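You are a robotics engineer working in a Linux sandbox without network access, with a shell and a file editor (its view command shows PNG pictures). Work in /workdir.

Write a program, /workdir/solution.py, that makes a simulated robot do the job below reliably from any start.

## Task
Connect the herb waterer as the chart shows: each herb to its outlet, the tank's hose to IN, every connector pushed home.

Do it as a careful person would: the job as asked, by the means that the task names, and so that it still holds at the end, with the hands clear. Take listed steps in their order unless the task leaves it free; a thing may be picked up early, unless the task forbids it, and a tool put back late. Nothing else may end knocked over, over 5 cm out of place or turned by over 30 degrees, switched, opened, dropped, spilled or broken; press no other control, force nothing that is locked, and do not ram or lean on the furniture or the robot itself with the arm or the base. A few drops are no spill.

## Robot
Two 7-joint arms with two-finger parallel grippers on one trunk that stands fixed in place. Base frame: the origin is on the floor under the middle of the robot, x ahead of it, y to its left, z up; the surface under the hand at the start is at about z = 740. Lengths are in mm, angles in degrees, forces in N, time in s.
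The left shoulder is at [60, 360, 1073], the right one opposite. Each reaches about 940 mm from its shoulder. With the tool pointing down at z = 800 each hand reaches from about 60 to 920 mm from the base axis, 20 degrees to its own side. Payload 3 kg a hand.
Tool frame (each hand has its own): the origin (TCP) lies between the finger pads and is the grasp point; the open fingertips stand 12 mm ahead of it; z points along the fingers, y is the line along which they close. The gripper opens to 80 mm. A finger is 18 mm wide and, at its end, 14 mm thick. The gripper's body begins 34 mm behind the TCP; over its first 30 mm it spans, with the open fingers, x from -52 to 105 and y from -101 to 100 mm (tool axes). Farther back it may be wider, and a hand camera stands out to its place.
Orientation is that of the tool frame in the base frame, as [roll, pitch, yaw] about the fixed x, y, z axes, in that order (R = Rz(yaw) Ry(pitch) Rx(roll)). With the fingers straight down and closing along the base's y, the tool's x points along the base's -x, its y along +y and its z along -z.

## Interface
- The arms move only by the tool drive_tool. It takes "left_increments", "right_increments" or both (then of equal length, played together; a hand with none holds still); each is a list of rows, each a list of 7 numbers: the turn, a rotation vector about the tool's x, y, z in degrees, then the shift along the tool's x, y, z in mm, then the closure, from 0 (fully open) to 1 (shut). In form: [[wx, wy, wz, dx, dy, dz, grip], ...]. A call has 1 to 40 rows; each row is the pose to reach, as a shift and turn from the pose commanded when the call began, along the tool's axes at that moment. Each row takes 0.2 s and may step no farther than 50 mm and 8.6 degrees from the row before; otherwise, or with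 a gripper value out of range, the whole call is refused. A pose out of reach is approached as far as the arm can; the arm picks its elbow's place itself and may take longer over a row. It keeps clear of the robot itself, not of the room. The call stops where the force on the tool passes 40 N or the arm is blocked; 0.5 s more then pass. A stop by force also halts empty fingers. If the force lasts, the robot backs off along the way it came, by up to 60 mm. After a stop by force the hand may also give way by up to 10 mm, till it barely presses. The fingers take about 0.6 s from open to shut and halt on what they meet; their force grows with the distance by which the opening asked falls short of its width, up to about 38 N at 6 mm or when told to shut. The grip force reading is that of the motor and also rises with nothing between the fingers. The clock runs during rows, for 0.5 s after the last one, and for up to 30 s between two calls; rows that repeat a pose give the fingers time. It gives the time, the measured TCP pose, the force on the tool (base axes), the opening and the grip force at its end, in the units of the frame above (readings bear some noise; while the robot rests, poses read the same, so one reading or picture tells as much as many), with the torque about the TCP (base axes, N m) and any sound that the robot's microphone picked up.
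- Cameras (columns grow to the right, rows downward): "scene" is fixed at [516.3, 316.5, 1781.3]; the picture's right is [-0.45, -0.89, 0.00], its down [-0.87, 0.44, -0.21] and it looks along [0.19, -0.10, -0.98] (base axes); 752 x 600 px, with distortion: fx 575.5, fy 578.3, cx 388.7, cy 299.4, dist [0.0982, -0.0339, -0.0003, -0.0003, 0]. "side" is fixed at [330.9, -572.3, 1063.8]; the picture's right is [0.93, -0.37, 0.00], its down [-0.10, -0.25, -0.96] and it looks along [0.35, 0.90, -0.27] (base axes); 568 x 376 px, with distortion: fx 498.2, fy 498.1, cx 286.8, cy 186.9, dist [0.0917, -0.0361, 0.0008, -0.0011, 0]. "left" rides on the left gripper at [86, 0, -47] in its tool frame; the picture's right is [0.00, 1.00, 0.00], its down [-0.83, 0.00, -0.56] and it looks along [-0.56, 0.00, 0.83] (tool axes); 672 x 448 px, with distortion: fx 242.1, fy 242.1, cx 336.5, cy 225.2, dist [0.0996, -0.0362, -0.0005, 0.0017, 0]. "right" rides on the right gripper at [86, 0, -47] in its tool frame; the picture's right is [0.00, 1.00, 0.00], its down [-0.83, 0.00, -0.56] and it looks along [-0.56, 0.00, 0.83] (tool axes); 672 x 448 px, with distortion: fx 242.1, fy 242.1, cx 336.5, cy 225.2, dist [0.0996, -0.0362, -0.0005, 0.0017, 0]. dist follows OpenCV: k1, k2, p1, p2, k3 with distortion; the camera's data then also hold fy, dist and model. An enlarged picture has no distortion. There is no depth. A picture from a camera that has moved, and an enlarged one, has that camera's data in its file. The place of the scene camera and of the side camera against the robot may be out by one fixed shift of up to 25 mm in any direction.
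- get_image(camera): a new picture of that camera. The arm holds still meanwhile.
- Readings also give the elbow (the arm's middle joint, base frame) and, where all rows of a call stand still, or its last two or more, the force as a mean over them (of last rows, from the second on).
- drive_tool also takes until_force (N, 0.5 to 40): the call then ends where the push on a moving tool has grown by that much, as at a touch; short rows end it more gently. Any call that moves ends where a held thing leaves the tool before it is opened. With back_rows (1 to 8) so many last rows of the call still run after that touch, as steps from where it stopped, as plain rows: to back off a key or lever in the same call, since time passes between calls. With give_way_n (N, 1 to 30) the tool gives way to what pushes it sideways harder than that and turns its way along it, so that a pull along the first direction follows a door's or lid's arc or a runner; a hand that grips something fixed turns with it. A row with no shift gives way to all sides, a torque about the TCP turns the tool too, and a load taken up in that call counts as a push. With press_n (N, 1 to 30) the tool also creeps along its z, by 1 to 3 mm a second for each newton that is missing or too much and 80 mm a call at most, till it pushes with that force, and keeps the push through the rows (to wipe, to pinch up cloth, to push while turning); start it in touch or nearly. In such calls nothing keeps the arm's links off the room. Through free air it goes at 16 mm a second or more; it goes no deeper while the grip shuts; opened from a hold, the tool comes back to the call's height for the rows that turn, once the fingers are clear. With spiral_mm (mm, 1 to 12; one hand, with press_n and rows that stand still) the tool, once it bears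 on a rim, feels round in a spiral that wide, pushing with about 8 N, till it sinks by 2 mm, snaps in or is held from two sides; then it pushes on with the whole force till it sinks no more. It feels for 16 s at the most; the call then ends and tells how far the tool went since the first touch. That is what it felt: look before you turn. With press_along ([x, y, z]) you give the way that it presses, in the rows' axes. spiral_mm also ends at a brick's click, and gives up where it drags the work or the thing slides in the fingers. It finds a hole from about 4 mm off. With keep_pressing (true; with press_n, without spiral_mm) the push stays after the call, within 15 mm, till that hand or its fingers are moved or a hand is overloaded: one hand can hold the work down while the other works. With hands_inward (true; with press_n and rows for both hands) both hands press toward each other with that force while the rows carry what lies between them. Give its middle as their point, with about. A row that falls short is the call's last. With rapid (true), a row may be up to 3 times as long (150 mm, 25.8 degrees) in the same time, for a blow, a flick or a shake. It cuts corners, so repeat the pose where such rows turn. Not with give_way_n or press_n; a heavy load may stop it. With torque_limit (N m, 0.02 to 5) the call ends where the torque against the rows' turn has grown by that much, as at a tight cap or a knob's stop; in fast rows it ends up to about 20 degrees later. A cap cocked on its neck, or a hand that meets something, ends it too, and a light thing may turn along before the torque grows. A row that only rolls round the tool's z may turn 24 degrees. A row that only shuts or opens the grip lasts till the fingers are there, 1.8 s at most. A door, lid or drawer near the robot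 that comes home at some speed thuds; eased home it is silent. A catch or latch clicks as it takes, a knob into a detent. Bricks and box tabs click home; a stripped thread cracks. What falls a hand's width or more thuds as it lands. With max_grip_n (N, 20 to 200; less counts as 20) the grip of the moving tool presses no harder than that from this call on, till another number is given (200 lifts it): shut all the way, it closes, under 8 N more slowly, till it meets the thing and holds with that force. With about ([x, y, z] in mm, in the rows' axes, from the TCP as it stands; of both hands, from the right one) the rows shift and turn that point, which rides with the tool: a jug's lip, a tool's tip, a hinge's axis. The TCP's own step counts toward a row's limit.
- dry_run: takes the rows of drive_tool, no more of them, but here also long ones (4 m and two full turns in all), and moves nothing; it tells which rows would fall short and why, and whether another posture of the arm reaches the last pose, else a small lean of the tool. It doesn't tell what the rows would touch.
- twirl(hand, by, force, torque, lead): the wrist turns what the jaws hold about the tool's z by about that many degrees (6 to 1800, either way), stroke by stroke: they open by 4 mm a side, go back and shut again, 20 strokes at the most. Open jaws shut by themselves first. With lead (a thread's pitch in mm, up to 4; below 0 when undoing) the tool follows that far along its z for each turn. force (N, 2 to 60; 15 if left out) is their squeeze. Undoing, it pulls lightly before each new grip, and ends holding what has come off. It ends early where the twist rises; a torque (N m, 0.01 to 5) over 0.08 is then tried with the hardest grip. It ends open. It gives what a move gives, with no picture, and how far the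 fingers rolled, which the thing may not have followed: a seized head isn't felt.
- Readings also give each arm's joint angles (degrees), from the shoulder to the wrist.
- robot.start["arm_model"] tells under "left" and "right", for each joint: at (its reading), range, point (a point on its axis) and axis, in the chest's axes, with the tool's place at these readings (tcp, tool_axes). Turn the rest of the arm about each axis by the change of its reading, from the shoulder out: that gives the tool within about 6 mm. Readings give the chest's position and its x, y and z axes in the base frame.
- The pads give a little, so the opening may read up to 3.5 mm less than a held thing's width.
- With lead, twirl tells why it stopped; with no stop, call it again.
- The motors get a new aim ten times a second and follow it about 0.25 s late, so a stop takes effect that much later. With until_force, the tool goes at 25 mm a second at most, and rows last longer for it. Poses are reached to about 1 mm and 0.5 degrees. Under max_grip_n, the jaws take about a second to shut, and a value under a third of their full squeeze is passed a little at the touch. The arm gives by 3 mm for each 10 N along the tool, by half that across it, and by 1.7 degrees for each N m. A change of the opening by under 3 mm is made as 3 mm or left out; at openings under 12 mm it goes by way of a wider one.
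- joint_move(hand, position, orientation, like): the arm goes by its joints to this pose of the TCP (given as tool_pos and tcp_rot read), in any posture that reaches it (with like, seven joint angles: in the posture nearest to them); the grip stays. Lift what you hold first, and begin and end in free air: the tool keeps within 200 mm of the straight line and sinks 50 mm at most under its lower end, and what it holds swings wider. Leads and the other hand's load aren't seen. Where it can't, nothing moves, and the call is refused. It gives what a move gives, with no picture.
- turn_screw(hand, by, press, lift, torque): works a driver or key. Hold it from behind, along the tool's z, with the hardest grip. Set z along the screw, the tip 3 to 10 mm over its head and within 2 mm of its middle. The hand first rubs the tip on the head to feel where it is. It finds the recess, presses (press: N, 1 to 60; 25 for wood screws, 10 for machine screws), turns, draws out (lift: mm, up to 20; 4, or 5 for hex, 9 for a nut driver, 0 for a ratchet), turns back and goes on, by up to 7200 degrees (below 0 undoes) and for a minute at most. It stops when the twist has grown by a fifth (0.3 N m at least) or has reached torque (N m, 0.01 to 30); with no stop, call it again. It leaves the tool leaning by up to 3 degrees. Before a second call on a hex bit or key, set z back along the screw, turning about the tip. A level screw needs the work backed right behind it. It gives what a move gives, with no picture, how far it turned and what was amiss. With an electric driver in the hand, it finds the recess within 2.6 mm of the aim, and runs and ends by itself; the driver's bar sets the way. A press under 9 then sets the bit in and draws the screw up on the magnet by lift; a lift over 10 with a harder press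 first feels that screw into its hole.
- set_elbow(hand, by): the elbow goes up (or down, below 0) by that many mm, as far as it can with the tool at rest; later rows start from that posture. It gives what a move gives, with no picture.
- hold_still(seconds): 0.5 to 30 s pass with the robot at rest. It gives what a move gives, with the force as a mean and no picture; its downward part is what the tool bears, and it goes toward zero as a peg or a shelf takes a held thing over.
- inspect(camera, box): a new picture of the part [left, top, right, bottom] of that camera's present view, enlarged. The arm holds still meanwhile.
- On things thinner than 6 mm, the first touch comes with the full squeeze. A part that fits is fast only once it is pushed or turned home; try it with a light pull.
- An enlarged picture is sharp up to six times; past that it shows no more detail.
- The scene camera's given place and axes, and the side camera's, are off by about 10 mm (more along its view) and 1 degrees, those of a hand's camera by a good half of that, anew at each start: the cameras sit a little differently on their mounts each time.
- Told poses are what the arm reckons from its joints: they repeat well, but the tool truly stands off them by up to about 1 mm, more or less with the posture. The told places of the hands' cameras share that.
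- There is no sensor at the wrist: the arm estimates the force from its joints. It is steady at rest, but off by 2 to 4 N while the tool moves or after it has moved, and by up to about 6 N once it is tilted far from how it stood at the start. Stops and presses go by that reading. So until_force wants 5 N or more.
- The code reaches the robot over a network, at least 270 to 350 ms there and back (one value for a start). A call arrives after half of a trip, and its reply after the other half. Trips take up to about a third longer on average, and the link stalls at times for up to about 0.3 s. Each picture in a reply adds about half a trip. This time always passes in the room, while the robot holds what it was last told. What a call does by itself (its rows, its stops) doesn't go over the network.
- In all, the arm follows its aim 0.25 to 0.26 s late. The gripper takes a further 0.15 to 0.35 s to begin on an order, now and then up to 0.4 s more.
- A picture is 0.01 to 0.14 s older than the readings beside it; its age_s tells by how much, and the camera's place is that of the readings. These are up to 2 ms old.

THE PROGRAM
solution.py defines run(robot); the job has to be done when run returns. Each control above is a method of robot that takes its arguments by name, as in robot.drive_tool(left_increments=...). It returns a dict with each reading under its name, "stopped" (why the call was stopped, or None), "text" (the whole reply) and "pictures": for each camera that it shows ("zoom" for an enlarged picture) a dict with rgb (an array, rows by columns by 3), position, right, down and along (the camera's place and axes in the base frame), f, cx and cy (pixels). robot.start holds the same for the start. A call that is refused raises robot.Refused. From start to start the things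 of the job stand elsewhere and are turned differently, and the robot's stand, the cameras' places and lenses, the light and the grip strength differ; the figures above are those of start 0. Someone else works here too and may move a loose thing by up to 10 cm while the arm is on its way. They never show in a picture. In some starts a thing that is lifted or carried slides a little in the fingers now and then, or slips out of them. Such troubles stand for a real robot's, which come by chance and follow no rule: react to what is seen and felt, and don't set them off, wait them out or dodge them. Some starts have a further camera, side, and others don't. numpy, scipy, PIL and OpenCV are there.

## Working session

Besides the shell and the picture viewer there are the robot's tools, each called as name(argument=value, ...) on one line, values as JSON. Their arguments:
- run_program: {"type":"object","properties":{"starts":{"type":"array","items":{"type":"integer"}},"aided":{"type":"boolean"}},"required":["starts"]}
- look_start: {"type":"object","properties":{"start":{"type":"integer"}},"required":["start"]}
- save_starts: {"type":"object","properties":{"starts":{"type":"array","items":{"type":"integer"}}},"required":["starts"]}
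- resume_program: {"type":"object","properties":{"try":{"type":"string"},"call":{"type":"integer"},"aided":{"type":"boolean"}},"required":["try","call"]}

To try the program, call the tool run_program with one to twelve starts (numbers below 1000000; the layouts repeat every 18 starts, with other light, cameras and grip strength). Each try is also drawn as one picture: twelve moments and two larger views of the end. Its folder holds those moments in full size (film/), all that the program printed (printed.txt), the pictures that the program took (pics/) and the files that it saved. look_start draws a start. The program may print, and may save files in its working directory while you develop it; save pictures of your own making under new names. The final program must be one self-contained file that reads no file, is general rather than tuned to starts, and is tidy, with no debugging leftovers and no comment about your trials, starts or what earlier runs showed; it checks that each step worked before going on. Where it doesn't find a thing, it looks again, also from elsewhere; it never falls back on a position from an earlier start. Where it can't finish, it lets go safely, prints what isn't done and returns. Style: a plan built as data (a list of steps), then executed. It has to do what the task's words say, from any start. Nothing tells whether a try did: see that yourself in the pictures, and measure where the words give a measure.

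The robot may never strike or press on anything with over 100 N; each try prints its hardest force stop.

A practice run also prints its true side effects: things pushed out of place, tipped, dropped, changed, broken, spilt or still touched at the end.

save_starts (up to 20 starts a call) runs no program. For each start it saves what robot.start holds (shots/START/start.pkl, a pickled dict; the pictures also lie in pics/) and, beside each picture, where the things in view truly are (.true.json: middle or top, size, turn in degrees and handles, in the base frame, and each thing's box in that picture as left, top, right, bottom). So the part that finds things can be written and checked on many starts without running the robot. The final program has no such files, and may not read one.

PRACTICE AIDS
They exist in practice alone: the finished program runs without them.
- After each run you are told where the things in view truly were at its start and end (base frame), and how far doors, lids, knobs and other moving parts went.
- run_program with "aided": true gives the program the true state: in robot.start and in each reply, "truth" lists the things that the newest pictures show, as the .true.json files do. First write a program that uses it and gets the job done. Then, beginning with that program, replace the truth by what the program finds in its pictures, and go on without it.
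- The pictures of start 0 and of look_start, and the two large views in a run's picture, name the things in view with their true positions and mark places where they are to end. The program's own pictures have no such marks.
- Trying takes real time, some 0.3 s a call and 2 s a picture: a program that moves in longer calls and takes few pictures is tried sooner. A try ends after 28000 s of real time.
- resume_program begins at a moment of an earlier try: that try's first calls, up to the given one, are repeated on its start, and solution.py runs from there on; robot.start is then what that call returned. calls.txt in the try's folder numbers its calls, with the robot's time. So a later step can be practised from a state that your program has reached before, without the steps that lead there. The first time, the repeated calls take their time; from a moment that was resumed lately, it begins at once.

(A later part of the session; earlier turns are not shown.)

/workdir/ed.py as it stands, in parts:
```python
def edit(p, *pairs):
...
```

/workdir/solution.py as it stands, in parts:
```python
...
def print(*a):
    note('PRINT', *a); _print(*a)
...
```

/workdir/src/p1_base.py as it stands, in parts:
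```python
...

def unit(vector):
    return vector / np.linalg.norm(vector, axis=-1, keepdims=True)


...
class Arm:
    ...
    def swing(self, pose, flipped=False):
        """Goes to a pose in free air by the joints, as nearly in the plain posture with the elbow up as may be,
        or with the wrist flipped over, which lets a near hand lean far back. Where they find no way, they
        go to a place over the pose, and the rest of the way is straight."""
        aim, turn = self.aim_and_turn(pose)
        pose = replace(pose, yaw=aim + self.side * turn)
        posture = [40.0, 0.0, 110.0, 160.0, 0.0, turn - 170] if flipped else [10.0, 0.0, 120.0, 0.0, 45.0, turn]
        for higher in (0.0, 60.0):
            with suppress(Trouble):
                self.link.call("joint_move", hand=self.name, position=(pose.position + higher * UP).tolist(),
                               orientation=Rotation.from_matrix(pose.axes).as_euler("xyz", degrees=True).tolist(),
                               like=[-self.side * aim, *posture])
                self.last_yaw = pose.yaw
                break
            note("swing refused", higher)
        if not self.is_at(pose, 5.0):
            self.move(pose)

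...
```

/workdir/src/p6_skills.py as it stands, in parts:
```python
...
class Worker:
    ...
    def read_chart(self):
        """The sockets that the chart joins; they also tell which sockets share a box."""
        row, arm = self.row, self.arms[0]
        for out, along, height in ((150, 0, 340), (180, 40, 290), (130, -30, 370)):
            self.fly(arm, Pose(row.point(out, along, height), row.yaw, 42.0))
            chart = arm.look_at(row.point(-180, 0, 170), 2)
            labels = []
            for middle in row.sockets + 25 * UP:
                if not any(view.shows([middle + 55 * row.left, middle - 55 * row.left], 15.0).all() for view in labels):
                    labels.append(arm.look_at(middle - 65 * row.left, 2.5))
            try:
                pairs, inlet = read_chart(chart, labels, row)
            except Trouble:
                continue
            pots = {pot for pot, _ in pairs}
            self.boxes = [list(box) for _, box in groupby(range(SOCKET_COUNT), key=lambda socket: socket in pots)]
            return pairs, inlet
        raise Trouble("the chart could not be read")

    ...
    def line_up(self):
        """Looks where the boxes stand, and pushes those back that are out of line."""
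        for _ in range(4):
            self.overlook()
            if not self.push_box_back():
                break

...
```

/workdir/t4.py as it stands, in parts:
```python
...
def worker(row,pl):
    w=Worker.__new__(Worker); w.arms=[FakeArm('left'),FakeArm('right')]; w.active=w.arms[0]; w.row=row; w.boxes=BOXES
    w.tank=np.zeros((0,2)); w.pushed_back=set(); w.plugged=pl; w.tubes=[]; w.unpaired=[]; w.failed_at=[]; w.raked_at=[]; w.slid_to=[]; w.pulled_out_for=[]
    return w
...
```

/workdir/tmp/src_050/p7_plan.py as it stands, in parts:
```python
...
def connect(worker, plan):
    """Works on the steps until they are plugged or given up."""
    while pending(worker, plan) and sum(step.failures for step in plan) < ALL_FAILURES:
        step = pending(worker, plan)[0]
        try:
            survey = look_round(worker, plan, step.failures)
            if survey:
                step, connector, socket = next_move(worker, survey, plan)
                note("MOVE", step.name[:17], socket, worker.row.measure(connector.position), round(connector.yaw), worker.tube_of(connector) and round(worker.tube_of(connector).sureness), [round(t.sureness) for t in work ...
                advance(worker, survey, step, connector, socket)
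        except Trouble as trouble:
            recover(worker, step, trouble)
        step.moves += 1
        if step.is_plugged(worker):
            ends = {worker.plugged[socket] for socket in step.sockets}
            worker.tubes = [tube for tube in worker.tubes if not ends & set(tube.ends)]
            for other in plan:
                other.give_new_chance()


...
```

```bash
cd /workdir && sh final.sh && cat src/p2_row.py src/p3_chart.py
```

```text
2126 final.py


# ----------------------------------------------------------------- sockets

@dataclass
class Row:
    """The sockets, from left to right, and the line of the front. A batten behind the pots and the
    waterer keeps them from standing behind that line, but they may stand out from it."""
    sockets: np.ndarray

    def __post_init__(self):
        behind = min(((self.sockets - a) @ unit(np.cross(a - b, UP)) for a, b in combinations(self.sockets, 2)),
                     key=lambda behind: np.abs(behind).sum() + 10 * np.maximum(behind - 1.5, 0).sum())
        in_line = self.sockets[np.abs(behind) < 2.5]
        along = np.linalg.svd((in_line - in_line.mean(axis=0))[:, :2], full_matrices=False)[2][0]
        self.left = np.append(along, 0.0) * np.sign(along[1])
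        self.inward = np.cross(self.left, UP)
        self.middle = in_line.mean(axis=0) + (self.sockets.mean(axis=0) - in_line.mean(axis=0)) @ self.left * self.left
        self.yaw = bearing(self.inward)
        self.table = float(np.median(self.sockets[:, 2])) - SOCKET_HEIGHT

    def point(self, out, along, height):
        """The point so far out from the front, left of the row's middle and over the table."""
        foot = np.append(self.middle[:2], self.table)
        return foot - out * self.inward + along * self.left + height * UP

    def measure(self, points):
        """The inverse of `point`."""
        return (np.asarray(points) - self.point(0, 0, 0)) @ np.array([-self.inward, self.left, UP]).T

    def front_at(self, along):
        """How far out the front really stands here: the boxes need not be quite in line."""
        outs, alongs, _ = self.measure(self.sockets[::-1]).T
        return np.interp(along, alongs, outs)


def spot_sockets(view, table, yaws=(0.0,)):
    """Rough places of the dark discs that stand upright at the sockets' height and face one of these ways."""
    value = cv2.GaussianBlur(view.rgb.max(axis=2), (0, 0), 0.7)
    surround = cv2.morphologyEx(value, cv2.MORPH_CLOSE, disc_kernel(view.focal[0] / 25))
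    contours, _ = cv2.findContours((value < 0.55 * surround).astype(np.uint8), cv2.RETR_LIST, cv2.CHAIN_APPROX_NONE)
    level = (table + SOCKET_HEIGHT) * UP
    found = []
    for contour in contours:
        pixels = contour[:, 0].astype(float)
        if len(pixels) < 16 or view.rays(pixels)[:, 2].max() > -0.2:
            continue
        middle, (short, long), _ = cv2.fitEllipse(contour)
        if not abs(cv2.contourArea(contour) / max(np.pi * short * long / 4, 1.0) - 1) < 0.08:
            continue
        place = view.on_plane(np.array(middle), level)
        radii = np.linalg.norm([view.on_plane(pixels, place, heading(yaw)) - place for yaw in yaws], axis=2)
        if np.any((np.abs(radii.mean(axis=1) - 9.5) < 2.0) & (radii.std(axis=1) < 1.8)):
            found.append(place)
    return found


def socket_chain(points):
    """Of these points those along the best-filled line across the robot's front, merged, left to right."""
    merged = []
    for point in points:
        if all(np.linalg.norm(point - other) > 20 for other in merged):
            merged.append(point)
    merged, most, chain = np.array(merged).reshape(-1, 3), 0, np.zeros((0, 3))
    for a, b in product(merged, merged):
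        if b[1] - a[1] > max(100.0, 1.5 * abs(b[0] - a[0])):
            aside = np.abs((merged - a) @ np.cross(unit(b - a), UP))
            if np.sum(aside < 6) > most:
                most, chain = np.sum(aside < 6), merged[aside < 110]
    chain = chain[np.argsort(-chain[:, 1])]
    return max(np.split(chain, np.flatnonzero(np.diff(chain[:, 1]) < -220) + 1), key=len)


def match_box(sockets, marks, sightings):
    """The places of a box's sockets after the least move that brings each one's mark, which is its disc
    or its connector, onto a sighting of that kind."""
    points = np.vstack([marks, sockets])
    turns = Rotation.from_euler("z", np.arange(-45, 45.1, 0.5)[:, None], degrees=True).as_matrix()
    trials = np.vstack([[points], *((points - mark) @ turns + place
                                    for mark, seen in zip(marks, sightings) for place in seen)])
    misses = sum(np.linalg.norm(trials[:, index, None] - seen, axis=2).min(axis=1, initial=10.0)
                 for index, seen in enumerate(sightings))
    moves = np.linalg.norm(trials - points, axis=2).mean(axis=1)
    return trials[np.argmin(misses + 0.12 * moves), len(marks):]


def measure_socket(view, row, guess, search=14.0, least_rim=0.85):
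    """The middle of the socket near `guess`, on the plane of the front, or None if it is not in plain sight."""
    if not view.shows(guess, 8.0) or unit(guess - view.position) @ row.inward < 0.4:
        return None
    reach, step = SOCKET_RADIUS + 4.0, 0.5
    half = reach + search
    grid = plane_grid(guess + half * (row.left + UP), -row.left, -UP, 2 * half + step, 2 * half + step, step)
    patch = view.resample(grid).max(axis=2).astype(np.float32)
    offsets = np.arange(-reach, reach + step / 2, step)
    template = (np.hypot(*np.meshgrid(offsets, offsets)) > SOCKET_RADIUS).astype(np.float32)
    _, match, _, (column, line) = cv2.minMaxLoc(cv2.matchTemplate(patch, template, cv2.TM_CCOEFF_NORMED))
    if match < 0.55:
        return None
    middle = grid[line + len(offsets) // 2, column + len(offsets) // 2]
    value = view.rgb.max(axis=2).astype(np.float32)
    spokes = ring(1.0, 48)
    radii = np.arange(6.5, 13.45, 0.1)
    for _ in range(2):
        points = middle + radii[None, :, None] * (spokes @ [row.left, UP])[:, None]
        profiles = sample(value, view.project(points))
        inner, outer = profiles[:, :12].mean(axis=1), profiles[:, -12:].mean(axis=1)
        rise = np.maximum(outer - inner, 1.0)
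        edges = radii[-1] + 0.05 - 0.1 * np.clip((profiles - inner[:, None]) / rise[:, None], 0, 1).sum(axis=1)
        good = (rise > 0.6 * np.percentile(rise, 70)) & view.shows(points[:, -1])
        terms = np.column_stack([np.ones(len(spokes)), spokes])
        for limit in (1.0, 0.6):
            if good.mean() < least_rim:
                return None
            circle = np.linalg.lstsq(terms[good], edges[good], rcond=None)[0]
            good &= np.abs(terms @ circle - edges) < limit
        middle = middle + circle[1:] @ [row.left, UP]
    return middle if good.mean() >= least_rim and abs(circle[0] - SOCKET_RADIUS) < 1.5 else None


def adjust_bundle(row, views):
    """Fits the sockets' places and the cameras' mounts to the views, a list for each hand, beginning with
    the sockets that stand too far apart to be mixed up. Gives None if the views are too few or do not agree."""
    hands = list(views)
    mounts, sockets = np.zeros((len(hands), 6)), row.sockets
    gaps = np.sort(np.linalg.norm(sockets[:, None] - sockets, axis=2))[:, 1]
    for search in (32.0, 24.0, 14.0, 14.0):
        row, sightings = Row(sockets), []
        for hand, mount in enumerate(mounts):
            for view in views[hands[hand]]:
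                mounted = view.remounted(mount)
                found = [(index, measure_socket(mounted, row, sockets[index], search))
                         for index in np.flatnonzero(gaps > 2.2 * search)]
                found = [(index, place) for index, place in found if place is not None]
                if found:
                    indices, places = zip(*found)
                    rays = unit(np.array(places) - mounted.position) @ mounted.axes.T
                    sightings.append((hand, view, list(indices), rays))

        def errors(values, start=sockets, sightings=sightings):
            trial_mounts, trial = values[:mounts.size].reshape(-1, 6), values[mounts.size:].reshape(-1, 3)
            misses = [0.01 * (trial - start - 0.9 * (trial - start).mean(axis=0)).ravel(),
                      (trial_mounts * [0.02, 0.02, 0.02, 0.2, 0.2, 0.2]).ravel()]
            for hand, view, indices, rays in sightings:
                mounted = view.remounted(trial_mounts[hand])
                misses.append(np.cross((trial[indices] - mounted.position) @ mounted.axes.T, rays).ravel())
            return np.concatenate(misses)

        fit = least_squares(errors, np.concatenate([mounts.ravel(), sockets.ravel()]), loss="soft_l1", f_scale=0.5)
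        mounts, sockets = fit.x[:mounts.size].reshape(-1, 6), fit.x[mounts.size:].reshape(-1, 3)
    counts = np.bincount([index for sighting in sightings for index in sighting[2]], minlength=len(sockets))
    fewest_views = min(sum(sighting[0] == hand for sighting in sightings) for hand in range(len(hands)))
    if counts.min() < 2 or fewest_views < 5 or np.sqrt(np.mean(fit.fun ** 2)) > 1.0:
        return None
    return Row(sockets), dict(zip(hands, mounts))


def follow_box(row, box, free, views):
    """The places of a box's sockets, after it may have slid a little, from views of the free ones;
    None if these are not in plain sight."""
    sockets = row.sockets[box]
    rays = []
    for view, index in product(views, free):
        place = measure_socket(view, row, row.sockets[index], least_rim=0.65)
        if place is not None:
            rays.append((box.index(index), view.position, unit(place - view.position)))
    if not rays:
        return None
    middle = sockets.mean(axis=0)

    def moved(change):
        return Rotation.from_euler("z", change[3], degrees=True).apply(sockets - middle) + middle + change[:3]

    def misses(change):
        return np.concatenate([np.cross(moved(change)[index] - eye, ray) for index, eye, ray in rays]
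                              + [change * [0.05, 0.02, 0.05, 0.1]])

    change = least_squares(misses, np.zeros(4), loss="soft_l1", f_scale=0.5).x
    return moved(change) if abs(change[2]) < 4.0 else None


# ------------------------------------------------------------------- chart

def tint(rgb, colour):
    """How green or blue each pixel is: above 0 on a thing of that colour."""
    red, green, blue = np.moveaxis(rgb.astype(np.float32), -1, 0)
    if colour == "green":
        return (green - np.maximum(red, 0.85 * blue)) / (green + 40) - 0.06
    return (blue - np.maximum(red, 0.9 * green)) / (blue + 40) - 0.2


def words_in(strip, focus):
    """The words in a strip that holds one line of print, left to right, each as its middle column and
    its shape. The slice `focus` tells columns where print is sure to be."""
    grey = cv2.GaussianBlur(strip[..., 1].astype(np.float32), (0, 0), 0.8)
    ink = np.abs(grey - np.median(grey[:, focus]))
    level = 0.5 * np.percentile(ink[len(ink) // 4:-len(ink) // 4, focus], 97)
    _, parts, boxes, _ = cv2.connectedComponentsWithStats((ink > level).astype(np.uint8))
    letters = [part for part, (_, top, _, height, _) in enumerate(boxes)
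               if top > 0 and top + height < len(ink) and height > 0.2 * len(ink)]
    if not letters:
        raise Trouble("a line of print is not legible")
    inked = np.isin(parts, letters)
    columns = np.flatnonzero(inked.any(axis=0))
    words = []
    for word in np.split(columns, np.flatnonzero(np.diff(columns) > 0.36 * np.median(boxes[letters, 3])) + 1):
        lines = np.flatnonzero(inked[:, word].any(axis=1))
        shape = np.minimum(ink, 2 * level)[lines[0]:lines[-1] + 1, word[0]:word[-1] + 1]
        shape = cv2.GaussianBlur(cv2.resize(shape, (72, 24), interpolation=cv2.INTER_AREA), (0, 0), 1.3).ravel()
        words.append((word.mean(), unit(shape - shape.mean())))
    return words


def word_near(strip, column):
    words = words_in(strip, slice(max(column - 40, 0), column + 40))
    return min(words, key=lambda word: abs(word[0] - column))[1]


def read_label(views, socket, left):
    """The shape of the word over a socket whose box's front runs this way."""
    grid = plane_grid(socket + 50 * left + 38 * UP, -left, -UP, 100, 29, 0.4)
    view = max(views, key=lambda view: view.shows(grid[::8, ::8]).mean())
    return word_near(view.resample(grid), grid.shape[1] // 2)


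def chart_symbols(rgb):
    """The ends of the chart's tube symbols, two green blocks joined by a black line, top to bottom."""
    _, _, boxes, middles = cv2.connectedComponentsWithStats((tint(rgb, "green") > 0.1).astype(np.uint8))
    blocks = [(middle, width) for (_, _, width, height, area), middle in zip(boxes[1:], middles[1:])
              if area > max(20, 0.7 * width * height)]
    value = rgb.max(axis=2)
    pairs = []
    for left, width in blocks:
        for right, _ in blocks:
            if 3 * width < right[0] - left[0] < 7 * width and abs(right[1] - left[1]) < 0.3 * width:
                across = np.linspace(left, right, 9)[2:-2, None] + np.outer(np.linspace(-0.4, 0.4, 15), [0, width])
                profile = sample(value, across)
                if np.all(profile.min(axis=1) < 0.7 * profile.max(axis=1)):
                    pairs.append([left, right])
    return np.array(sorted(pairs, key=lambda pair: pair[0][1]))


def chart_words(view):
    """The shapes of the words that the chart joins: (herb, outlet) for each tube, and the hose's inlet."""
    rgb = cv2.rotate(view.rgb, cv2.ROTATE_180)
    symbols = chart_symbols(rgb)
    if 2 * len(symbols) + 1 != SOCKET_COUNT:
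        raise Trouble("the chart is not in plain sight")
    pitch, left, right = 72, 340, 512
    ideal = np.array([[(column, pitch * (line + 1.5)) for column in (left, right)] for line in range(len(symbols))])
    warp, _ = cv2.findHomography(symbols.reshape(-1, 2), ideal.reshape(-1, 2))
    sheet = cv2.warpPerspective(rgb, warp, (right + 320, pitch * (len(symbols) + 3)), borderMode=cv2.BORDER_REPLICATE)
    blue = (tint(sheet[:, right - 12:right + 12], "blue") > 0).mean(axis=1) > 0.7
    if not blue.any():
        raise Trouble("the chart's line for the hose is not in plain sight")

    def strip(middle):
        return sheet[max(int(middle) - pitch // 2, 0):int(middle) + pitch // 2]

    tubes = [(word_near(strip(middle)[:, :left - 30], left - 190),
              words_in(strip(middle)[:, right + 30:], slice(20, 180))[-1][1]) for middle in ideal[:, 0, 1]]
    return tubes, word_near(strip(np.median(np.flatnonzero(blue)))[:, right + 30:], 50)


def read_chart(chart_view, label_views, row):
    """The sockets that the chart joins: (pot, outlet) for each tube, and the hose's inlet."""
    tubes, inlet = chart_words(chart_view)
    words = np.array([word for pair in tubes for word in pair] + [inlet])
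    runs = unit(-np.diff(row.sockets, axis=0) * [1, 1, 0])
    labels = [[read_label(label_views, socket, left) for left in runs[max(index - 1, 0):index + 1]]
              for index, socket in enumerate(row.sockets)]
    likeness = np.column_stack([(words @ np.transpose(readings)).max(axis=1) for readings in labels])
    _, sockets = linear_sum_assignment(likeness, maximize=True)
    if np.sum((sockets != likeness.argmax(axis=1)) | (likeness.max(axis=1) < 0.55)) > 1:
        raise Trouble("the chart's words do not match the labels")
    return [tuple(pair) for pair in sockets[:-1].reshape(-1, 2).tolist()], int(sockets[-1])
```

```bash
cd /workdir && cat src/p4_conn.py src/p5_trace.py
```

```text
# -------------------------------------------------------------- connectors

# A connector's outline as (place along its axis, half its width): an eight-sided body and a boot.
BODY = [(-13.8, 6.3), (-12.5, 7.5), (12.3, 7.5), (14.0, 6.7)]
BOOT = [(-22.0, 3.7), (-13.8, 4.5)]
FRONT, TAIL, PIN_LENGTH, HALF_WIDTH = 14.0, -22.0, 8.0, 7.5
TUBE_RADIUS = 3.0


@dataclass(eq=False)
class Connector:
    """The pose of a connector: the middle of its body and the way its pin points."""
    colour: str
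    position: np.ndarray
    yaw: float
    pitch: float = 0.0
    roll: float = 0.0

    @property
    def axis(self):
        return heading(self.yaw, self.pitch)

    def point(self, along):
        return self.position + along * self.axis

    def hulls(self):
        """The corners of the body and those of the boot."""
        turn = Rotation.from_euler("ZYX", [self.yaw, -self.pitch, self.roll + 22.5], degrees=True).as_matrix()
        octagon = ring(1 / np.cos(np.pi / 8), 8)
        return [self.position + np.vstack([np.column_stack([np.full(8, along), half * octagon])
                                           for along, half in part]) @ turn.T for part in (BODY, BOOT)]


def outlines(connector, view):
    """The convex outlines of body and boot in a picture, as corners and outward normals."""
    result = []
    for hull in connector.hulls():
        pixels = view.project(hull)
        corners = pixels[cv2.convexHull(pixels.astype(np.float32), returnPoints=False)[:, 0]]
        sides = np.roll(corners, -1, axis=0) - corners
        result.append((corners, sides[:, ::-1] * [1, -1] / np.maximum(np.linalg.norm(sides, axis=1), 1e-9)[:, None]))
    return result


def outside_by(shapes, pixels):
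    """How far pixels lie outside the outlines; below 0 inside."""
    return np.min([(pixels @ normals.T - (corners * normals).sum(axis=1)).max(axis=1)
                   for corners, normals in shapes], axis=0)


def find_edges(connector, view, tints, reach):
    """Where the colour really ends near the connector's outline, at which of these places something
    dark or a glare may hide the rest of it, and how many places were tried."""
    scale, shapes = view.scale_at(connector.position), outlines(connector, view)
    points, normals = [], []
    for corners, outward in shapes:
        for start, end, normal in zip(corners, np.roll(corners, -1, axis=0), outward):
            count = int(np.linalg.norm(end - start) / scale + 0.5)
            points += [start + (end - start) * (k + 0.5) / count for k in range(count)]
            normals += [normal] * count
    points, normals = np.array(points), np.array(normals)
    free = outside_by(shapes, points) > -0.1 * scale
    points, normals = points[free], normals[free]
    offsets = np.linspace(-reach, reach, 41) * scale
    profiles = sample(tints, points[:, None] + offsets[None, :, None] * normals[:, None])
    ends = (profiles[:, :-1] > 0) & (profiles[:, 1:] <= 0)
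    nearest = np.where(ends, np.abs(offsets[:-1]), np.inf).argmin(axis=1)
    each = np.arange(len(points))
    before, after = profiles[each, nearest], profiles[each, nearest + 1]
    shift = offsets[nearest] + (offsets[1] - offsets[0]) * before / np.maximum(before - after, 1e-6)
    edges = points + shift[:, None] * normals
    kept = ends.any(axis=1) & np.all((edges > 2) & (edges < view.size - 3), axis=1)
    if connector.colour == "blue":
        hose = view.project([connector.point(TAIL - back) for back in range(0, 12)])
        kept &= np.linalg.norm(edges[:, None] - hose, axis=2).min(axis=1) > (TUBE_RADIUS + 2.5) * scale
    value = view.rgb.max(axis=2)
    beyond = sample(value, edges + normals * max(scale, 2.5))
    within = np.median(sample(value, edges - normals * 1.5 * scale))
    across = normals * max(0.6 * scale, 2.5)
    fades = sample(tints, edges - across) - sample(tints, edges + across) < 0.1
    return edges[kept], ((beyond < 0.45 * within) | fades)[kept], len(points)


def root_of_tube(connector, view):
    """The pixel where the top of its black tube leaves a green connector that is seen from behind, or None."""
    heights, asides = np.arange(8.0, -9.0, -0.1), np.linspace(-2, 2, 9)
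    points = connector.point(TAIL) + heights[:, None, None] * UP + asides[:, None] * heading(connector.yaw + 90)
    green = tint(cv2.blur(view.resample(points), (3, 1)), "green") > 0.02
    ends = np.argwhere((np.cumsum(green, axis=0) > 15) & ~green)
    return view.project(points[tuple(ends[0])]) if connector.colour == "green" and len(ends) else None


def fit_connector(guess, views, slack, reach=4.0, root=None):
    """The connector's pose that fits its outline in the views, and its tube's root in the first, and
    the part of the outline that agrees. `slack` tells how far it may be from the guess: along and
    across its axis, in height, and in yaw, pitch and roll."""
    ahead = heading(guess.yaw)
    frame = np.array([ahead, np.cross(UP, ahead), UP])

    def moved(change):
        return Connector(guess.colour, guess.position + change[:3] @ frame,
                         *(np.array([guess.yaw, guess.pitch, guess.roll]) + change[3:]))

    views = [view for view in views if view.shows(guess.position)]
    if not views:
        return guess, 0.0
    tints = [tint(cv2.GaussianBlur(view.rgb, (0, 0), 0.7), guess.colour) for view in views]
    change, agreeing = np.zeros(6), 0.0
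    for width in (reach, reach, 2.0, 1.5):
        found = [find_edges(moved(change), view, image, width) for view, image in zip(views, tints)]

        def misses(trial, found=found):
            parts = []
            for view, (edges, hidden, _) in zip(views, found):
                miss = outside_by(outlines(moved(trial), view), edges) / view.scale_at(guess.position)
                parts.append(np.where(hidden & (miss < 0), 0.15 * miss, miss))
            if root is not None:
                top = moved(trial).point(TAIL) + 0.9 * TUBE_RADIUS * UP
                parts.append(5.0 * (views[0].project(top) - root)[1:] / views[0].scale_at(top))
            return np.concatenate(parts)

        change = least_squares(lambda trial: np.concatenate([misses(trial), 0.5 * trial / slack]), change,
                               loss="soft_l1", f_scale=0.3, x_scale=[1, 1, 1, 4, 4, 8], max_nfev=12).x
        agreeing = np.sum(np.abs(misses(change)) < 0.8) / sum(tried for *_, tried in found)
    return moved(change), float(agreeing)


def spot_bodies(views, row, colour):
    """Where the connectors of a colour that are in sight would be if they were at the sockets' height."""
    grid = plane_grid(row.point(-20, 580, SOCKET_HEIGHT), -row.left, -row.inward, 1160, 200, 1.0)
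    coloured = tint(cv2.GaussianBlur(mosaic(views, grid)[0], (0, 0), 0.7), colour) > 0
    bodies = cv2.morphologyEx(coloured.astype(np.uint8), cv2.MORPH_OPEN, disc_kernel(5))
    _, _, sizes, middles = cv2.connectedComponentsWithStats(bodies)
    return grid[0, 0] - middles[np.abs(sizes[:, cv2.CC_STAT_AREA] - 550) < 300] @ [row.left, row.inward]


def gap_at_socket(view, home):
    """How far a connector stands off its socket, seen from above, and where that socket is; None if it
    is not in the socket. The gap shows as a wider band of the socket's dark disc over its front edge."""
    socket, beside = home.point(FRONT), heading(home.yaw + 90)
    heights, asides = np.arange(40.0, -40.0, -0.1), np.arange(-20.0, 20.0, 0.25)
    patch = view.resample(socket + heights[:, None, None] * UP + asides[:, None] * beside)
    _, parts = cv2.connectedComponents((tint(cv2.blur(patch, (5, 11)), home.colour) > 0.03).astype(np.uint8))
    sizes = np.bincount(parts[250:650, 50:110].ravel(), minlength=2)[1:]
    if sizes.max() < 2000:
        return None
    body = parts == sizes.argmax() + 1
    top = np.flatnonzero(body.sum(axis=1) > 16)[0]
    middle = int(np.clip(np.nonzero(body[top:top + 70])[1].mean(), 8, len(asides) - 9))
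    arc = ring(1.0, 36)[20:35] / [0.25, 0.1]
    centres = np.stack(np.meshgrid(middle + np.arange(-12, 13, 2), top + np.arange(-40, 110, 2)), -1).reshape(-1, 1, 2)
    inner, outer = (sample(cv2.blur(patch.max(axis=2), (3, 7)).astype(np.float32), centres + radius * arc).mean(axis=1)
                    for radius in (SOCKET_RADIUS - 1, SOCKET_RADIUS + 1))
    disc = (outer - inner).argmax()
    if inner[disc] > 0.55 * outer[disc]:
        return None
    slopes = ndimage.gaussian_filter1d(patch[:, middle - 8:middle + 9].mean(axis=1), 4, axis=0, order=1)
    first = max(centres[disc, 0, 1] - int(10 * SOCKET_RADIUS) - 12, 0)
    rim = first + slopes[first:first + 25].sum(axis=1).argmin()
    first = max(rim + 15, top - 15)
    front = first + (slopes[:, 1 if home.colour == "green" else 2] - slopes[:, 0])[first:first + 100].argmax()
    sight = socket + heights[rim] * UP + asides[middle] * beside - view.position
    place = view.position + sight * (socket[2] + SOCKET_RADIUS - view.position[2]) / sight[2] - SOCKET_RADIUS * UP
    sight = place - view.position
    band = (heights[rim] - heights[front]) * (sight @ home.axis) / ((socket - view.position) @ home.axis)
    return (band - SOCKET_RADIUS + BODY[-1][1] + 0.1) * (sight @ home.axis) / -sight[2], place


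# ------------------------------------------------------------------- tubes

TUBE_LENGTH, HOSE_LENGTH = 554.0, 400.0
STRIDE = 5.0
TURNS = np.radians([0, -3, 3, -7, 7, -12, 12, -19, 19, -28, 28])
NO_PATH = 90.0


def thin_out(points, ways, costs):
    """The states of a search to go on with: the cheapest, but not so many from one place that a
    bundle of tubes could crowd out the branches that leave it."""
    def cells(states, size, angle):
        indices = np.round(np.column_stack([points[states, :2] / size, ways[states] / angle]))
        return indices.astype(np.int64) @ [1 << 32, 1 << 16, 1]

    order = np.argsort(costs)
    order = order[costs[order] < costs[order[0]] + 25]
    order = order[np.sort(np.unique(cells(order, 1.5, 0.1), return_index=True)[1])]
    regions = cells(order, 8.0, 0.5)
    grouped = np.argsort(regions, kind="stable")
    ranks = np.empty(len(order))
    ranks[grouped] = np.arange(len(order)) - np.searchsorted(regions[grouped], regions[grouped])
    return order[np.argsort(costs[order] + 0.7 * ranks)[:700]]


def spread_along(survey, likeness, start):
    """A beam search along the tube behind a connector. It pays for leaving the black and for bending,
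    and yields its places, bearings (in radians), costs and history at each stride."""
    raised = start.position[2] - survey.row.table - TUBE_RADIUS
    places = start.point(TAIL)[None, :2] + np.outer([0, -1.5, 1.5], heading(start.yaw + 90)[:2])
    ways, costs, history = np.full(3, np.radians(start.yaw + 180)), np.zeros(3), []
    falling_for, height = 20.0 + 2.8 * raised, raised
    for count in range(1, int((TUBE_LENGTH + 45) / STRIDE)):
        lower = raised * (0.5 + 0.5 * np.cos(np.pi * min(count * STRIDE / falling_for, 1.0)))
        stride, height = np.sqrt(STRIDE ** 2 - (height - lower) ** 2), lower
        parents = np.repeat(np.arange(len(ways)), len(TURNS))
        turns = np.tile(TURNS, len(ways))
        ways = ways[parents] + turns
        steps = stride * np.column_stack([np.cos(ways), np.sin(ways)])
        points = np.column_stack([places[parents] + steps, np.full(len(ways), survey.row.table + TUBE_RADIUS + height)])
        halfway = points - np.column_stack([steps / 2, np.zeros(len(ways))])
        black = sample(likeness, survey.pixels(np.stack([halfway, points]))).mean(axis=0)
        costs = costs[parents] + 2.5 * (1 - black) + 5.0 * turns ** 2
        kept = thin_out(points, ways, costs)
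        places, ways, costs = points[kept, :2], ways[kept], costs[kept]
        history.append((points[kept], parents[kept]))
        yield places, ways, costs, history


def follow_tube(survey, start, goals, likeness):
    """For each goal the cost and the points of the likeliest tube of the known length from the start's
    boot to the goal's."""
    leeway = 4.0 + 0.2 * (start.position[2] - survey.row.table - TUBE_RADIUS)
    best = [(NO_PATH, None)] * len(goals)
    for places, ways, costs, history in spread_along(survey, likeness, start):
        length = len(history) * STRIDE
        for index, goal in enumerate(goals if length >= TUBE_LENGTH - 50 else ()):
            gaps = goal.point(TAIL)[:2] - places
            ahead, beside = gaps @ goal.axis[:2], gaps @ heading(goal.yaw + 90)[:2]
            totals = (costs + (beside / 3) ** 2 + (np.maximum(np.abs(ahead) - 4, 0) / 2) ** 2
                      + (wrap(np.degrees(ways) - goal.yaw) / 20) ** 2 + ((length + ahead - TUBE_LENGTH) / leeway) ** 2)
            if totals.min() < best[index][0]:
                best[index] = (totals.min(), path_to(totals.argmin(), history))
    return best


def first_stretch(survey, connector):
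    """The points of the tube or hose behind a connector, as far as can be told without its other end."""
    likeness = survey.middles if connector.colour == "green" else cv2.blur(survey.blue.astype(np.float32), (5, 5))
    return path_to(0, next(islice(spread_along(survey, likeness, connector), 44, None))[-1])


def hanging_tube(survey, other_ends):
    """The points, from the table's edge on, of the tube that joins one of these ends to a connector
    that is seen to hang over the edge, or None."""
    green = (tint(cv2.GaussianBlur(survey.rgb, (0, 0), 0.7), "green") > 0.05) & survey.beyond
    crowding = cv2.GaussianBlur(green.astype(np.float32), (0, 0), 3.0)
    if crowding.max() < 0.4:
        return None
    hanging = survey.points(np.array(np.unravel_index(crowding.argmax(), crowding.shape)[::-1]))
    least, path = NO_PATH, None
    for end in other_ends:
        for _, ways, costs, history in spread_along(survey, survey.middles, end):
            points = history[-1][0]
            gaps = hanging - points
            totals = (costs - 0.15 * len(history) + np.linalg.norm(gaps, axis=1) / 20
                      + (wrap(np.degrees(np.arctan2(gaps[:, 1], gaps[:, 0]) - ways)) / 40) ** 2)
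            totals[survey.row.measure(points)[:, 0] < survey.edge - 5] = np.inf
            if totals.min() < least:
                least, path = totals.min(), path_to(totals.argmin(), history)[::-1]
    return None if path is None else path[survey.row.measure(path)[:, 0] < survey.edge]


def reach_of(row, one, other, length=TUBE_LENGTH):
    """How far out from the front a tube reaches that bows outward between two points."""
    (out, along, _), (other_out, other_along, _) = row.measure([one, other])
    chord = max(np.hypot(out - other_out, along - other_along), 1.0)
    bulge = 0.43 * np.sqrt(max(length ** 2 - chord ** 2, 0.0)) * abs(along - other_along) / chord
    parts = np.linspace(0, 1, 21)
    return np.max(out + (other_out - out) * parts + 4 * bulge * parts * (1 - parts))


def path_to(state, history):
    """The points that led the search to one of its latest states."""
    path = []
    for points, parents in reversed(history):
        path.append(points[state])
        state = parents[state]
    return np.array(path[::-1])


@dataclass(eq=False)
class Tube:
    """Two connectors that seem joined, how sure that is, and the tube's points from the first on."""
    ends: tuple
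    sureness: float
    path: np.ndarray

    @property
    def points(self):
        return np.vstack([self.ends[0].position, self.path, self.ends[1].position])

    def other_end(self, end):
        return self.ends[self.ends[0] is end]

    def path_from(self, end):
        return self.path if end is self.ends[0] else self.path[::-1]


def pairings(indices):
    """All ways to pair an even number of indices."""
    if not indices:
        return [[]]
    first, rest = indices[0], indices[1:]
    return [[(first, other)] + more for other in rest for more in pairings([k for k in rest if k != other])]


def recognise(earlier, present):
    """For each earlier connector the index of the present one that it is, and how sure that is."""
    def unlikeness(a, b):
        moved = np.linalg.norm(a.position - b.position) / 4 + abs(wrap(a.yaw - b.yaw)) / 12
        return 4.0 * np.log1p(moved ** 2)

    costs = np.array([[unlikeness(a, b) for b in present] + [40.0] * len(earlier) for a in earlier])
    rows, columns = linear_sum_assignment(costs)
    known = {}
    for index, match in zip(rows, columns):
        if match < len(present):
            barred = costs.copy()
            barred[index, match] = 1e3
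            known[earlier[index]] = match, barred[linear_sum_assignment(barred)].sum() - costs[rows, columns].sum()
    return known


def find_tubes(survey, ends, expected, earlier_tubes):
    """Pairs the ends by the tubes that are seen now, and by which of them were joined before. Where
    fewer ends are seen than expected, stand-ins take the places of the missing ones."""
    likeness = survey.middles.copy()
    for connector in survey.connectors:
        likeness = np.maximum(likeness, np.float32(0.6) * cv2.dilate(survey.silhouette(connector), disc_kernel(2)))
    seen, count = len(ends), max(expected, len(ends) + len(ends) % 2)
    costs, paths = np.full((count, count), NO_PATH), {}
    for a, start in enumerate(ends[:-1]):
        for b, (cost, path) in enumerate(follow_tube(survey, start, ends[a + 1:], likeness), a + 1):
            costs[a, b], paths[a, b] = cost, np.zeros((0, 3)) if path is None else path
    costs = 12.0 * np.log1p((costs - min(costs.min(), 35.0)) / 8.0)
    costs[:seen, seen:], costs[seen:] = 8.0, 0.0
    known = recognise([end for tube in earlier_tubes for end in tube.ends], ends) if earlier_tubes and ends else {}
    for tube in earlier_tubes:
        found = sorted(known[end] for end in tube.ends if end in known)
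        if found:
            partner = found[1][0] if len(found) == 2 else slice(seen, None)
            costs[found[0][0], partner] -= min(tube.sureness / 2, 20.0 * len(found), *(sure for _, sure in found))
    ways = np.array(pairings(list(range(count))))
    totals = costs[ways[..., 0], ways[..., 1]].sum(axis=1)
    tubes = []
    for a, b in ways[totals.argmin()]:
        if b < seen:
            without = totals[~np.all(ways == (a, b), axis=2).any(axis=1)]
            sureness = without.min(initial=totals.min() + NO_PATH) - totals.min()
            tubes.append(Tube((ends[a], ends[b]), sureness, paths[a, b]))
    return tubes
```

```bash
cd /workdir && grep -l Traceback runs/04*/printed.txt runs/050*/printed.txt 2>/dev/null; cat > /tmp/e1.py <<'E'
from ed import edit
edit('src/p1_base.py',
('''def unit(vector):''','''# A picture that makes no sense can also end a fit with an error; that counts as trouble, too.
TROUBLES = (Trouble, ValueError, IndexError, cv2.error)


def unit(vector):'''))
edit('src/p6_skills.py',
('''            except Trouble:
                continue
''','''            except TROUBLES:
                continue
'''))
import re
s=open('src/p7_plan.py').read()
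s=s.replace('except Trouble as trouble','except TROUBLES as trouble').replace('''        with suppress(Trouble):
            worker.line_up()''','''        with suppress(*TROUBLES):
            worker.line_up()''')
open('src/p7_plan.py','w').write(s)
E
PYTHONPATH=. python /tmp/e1.py; sh final.sh; cat names.py | head -20; python names.py 2>&1 | tail; grep -n "TROUBLES\|open(\|pickle\|truth" final.py; grep -n "#" final.py | cut -c1-150; cp final.py solution.py; cp -r src tmp/src_052; cp final.py keep/final_052.py; ls runs | sed 's/.*_start//' | sort -n | uniq | tail -3
```

```text
2130 final.py
import ast, builtins, sys, symtable, re
src = open(sys.argv[1] if len(sys.argv) > 1 else 'solution.py').read()
top = symtable.symtable(src, 's', 'exec')
defined = {s.get_name() for s in top.get_symbols() if s.is_assigned() or s.is_imported() or s.is_namespace()}
used = set()
def walk(t):
    for s in t.get_symbols():
        if s.is_referenced() and (s.is_global() or t is top):
            used.add(s.get_name())
            if s.get_name() not in defined and not hasattr(builtins, s.get_name()): print('undefined', s.get_name(), t.get_name())
        if t is not top and t.get_type() == 'function' and s.is_local() and not s.is_referenced() and s.get_name() not in ('_', 'self', '.0') and not any(s.get_name() in [x.get_name() for x in c.get_symbols() if x.is_free()] for c in t.get_children()):
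            print('unused local', s.get_name(), t.get_name())
    for c in t.get_children(): walk(c)
walk(top)
print('unused top', sorted(defined - used))
tree = ast.parse(src)
attrs = {n.attr for n in ast.walk(tree) if isinstance(n, ast.Attribute) and isinstance(n.ctx, ast.Load)}
methods = {f.name for c in ast.walk(tree) if isinstance(c, ast.ClassDef) for f in c.body if isinstance(f, ast.FunctionDef)}
print('unused methods', sorted(m for m in methods - attrs if not m.startswith('__')))
stored = {n.attr for n in ast.walk(tree) if isinstance(n, ast.Attribute) and isinstance(n.ctx, ast.Store)}
unused local shift find_sockets
unused local others follow_boxes
unused local worker boots
unused local ends connect
unused local k EXPERIMENT
unused top ['st', 'time', 'tr']
unused methods []
unknown attrs []
unused attrs []
longest line 267
48:TROUBLES = (Trouble, ValueError, IndexError, cv2.error)
1312:            except TROUBLES:
2084:        except TROUBLES as trouble:
2100:    except TROUBLES as trouble:
2110:        with suppress(*TROUBLES):
2126:    except TROUBLES as trouble:
25:# The robot.
35:# The equipment.
47:# A picture that makes no sense can also end a fit with an error; that counts as trouble, too.
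84:# ---------------------------------------------------------------- pictures
166:# -------------------------------------------------------------------- arms
366:# ----------------------------------------------------------------- sockets
545:# ------------------------------------------------------------------- chart
642:# -------------------------------------------------------------- connectors
644:# A connector's outline as (place along its axis, half its width): an eight-sided body and a boot.
810:# ------------------------------------------------------------------ survey
931:# ------------------------------------------------------------------- tubes
1115:# ------------------------------------------------------------------ skills
1117:# The hand leans back and grips a connector's rear, which keeps its motor out of the plants.
1119:# Heights of the tool over the table: fingertips just over the table, or just over the tubes.
1121:# The widest gap at which a connector counts as home.
1127:# How far the tank may stand out and leave the hand room at the socket beside it, and how far it may be pushed.
1129:# The pull at which a tube counts as caught; a box slides at a little more.
1132:# Where the table is surveyed from; the later places serve after a failure.
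1135:# The places on the hand that come nearest to things, in the tool's frame.
1226:    # Getting about.
1267:    # Finding things.
1376:    # Choosing how.
1512:    # Handling.
1798:    # Chores: each tells whether it found something to do.
1890:# -------------------------------------------------------------------- plan
1892:# In each round a step gets so many moves, and so many that fail; the job gets so many failures in all.
1894:# A tube's second end that is less sure than this to be the right one is moved and traced anew, so many times.
302
304
317
```

```bash
cd /workdir && python names.py solution.py; cmp final.py solution.py && echo same; python -c "import solution; print(solution.run)"
```

```text
unused local speed glide
unused local axes shift
unused local closure shift
unused local left chart_words
unused local line chart_words
unused local label_views read_chart
unused local words read_chart
unused local runs read_chart
unused local socket read_chart
unused local turn hulls
unused local octagon hulls
unused local pixels outside_by
unused local width fit_connector
unused local connector is_crossed
unused local point sharpest
unused local first pairings
unused local unlikeness recognise
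unused local a recognise
unused local inner finger_prints
unused local outer finger_prints
unused local link __init__
unused local shift find_sockets
unused local others follow_boxes
unused local start haul_in
unused local pivot haul_in
unused local worker boots
unused local ends connect
unused top ['run']
unused methods []
unknown attrs []
unused attrs []
longest line 120
same
<function run at 0x7f3f6d1b9620>
```

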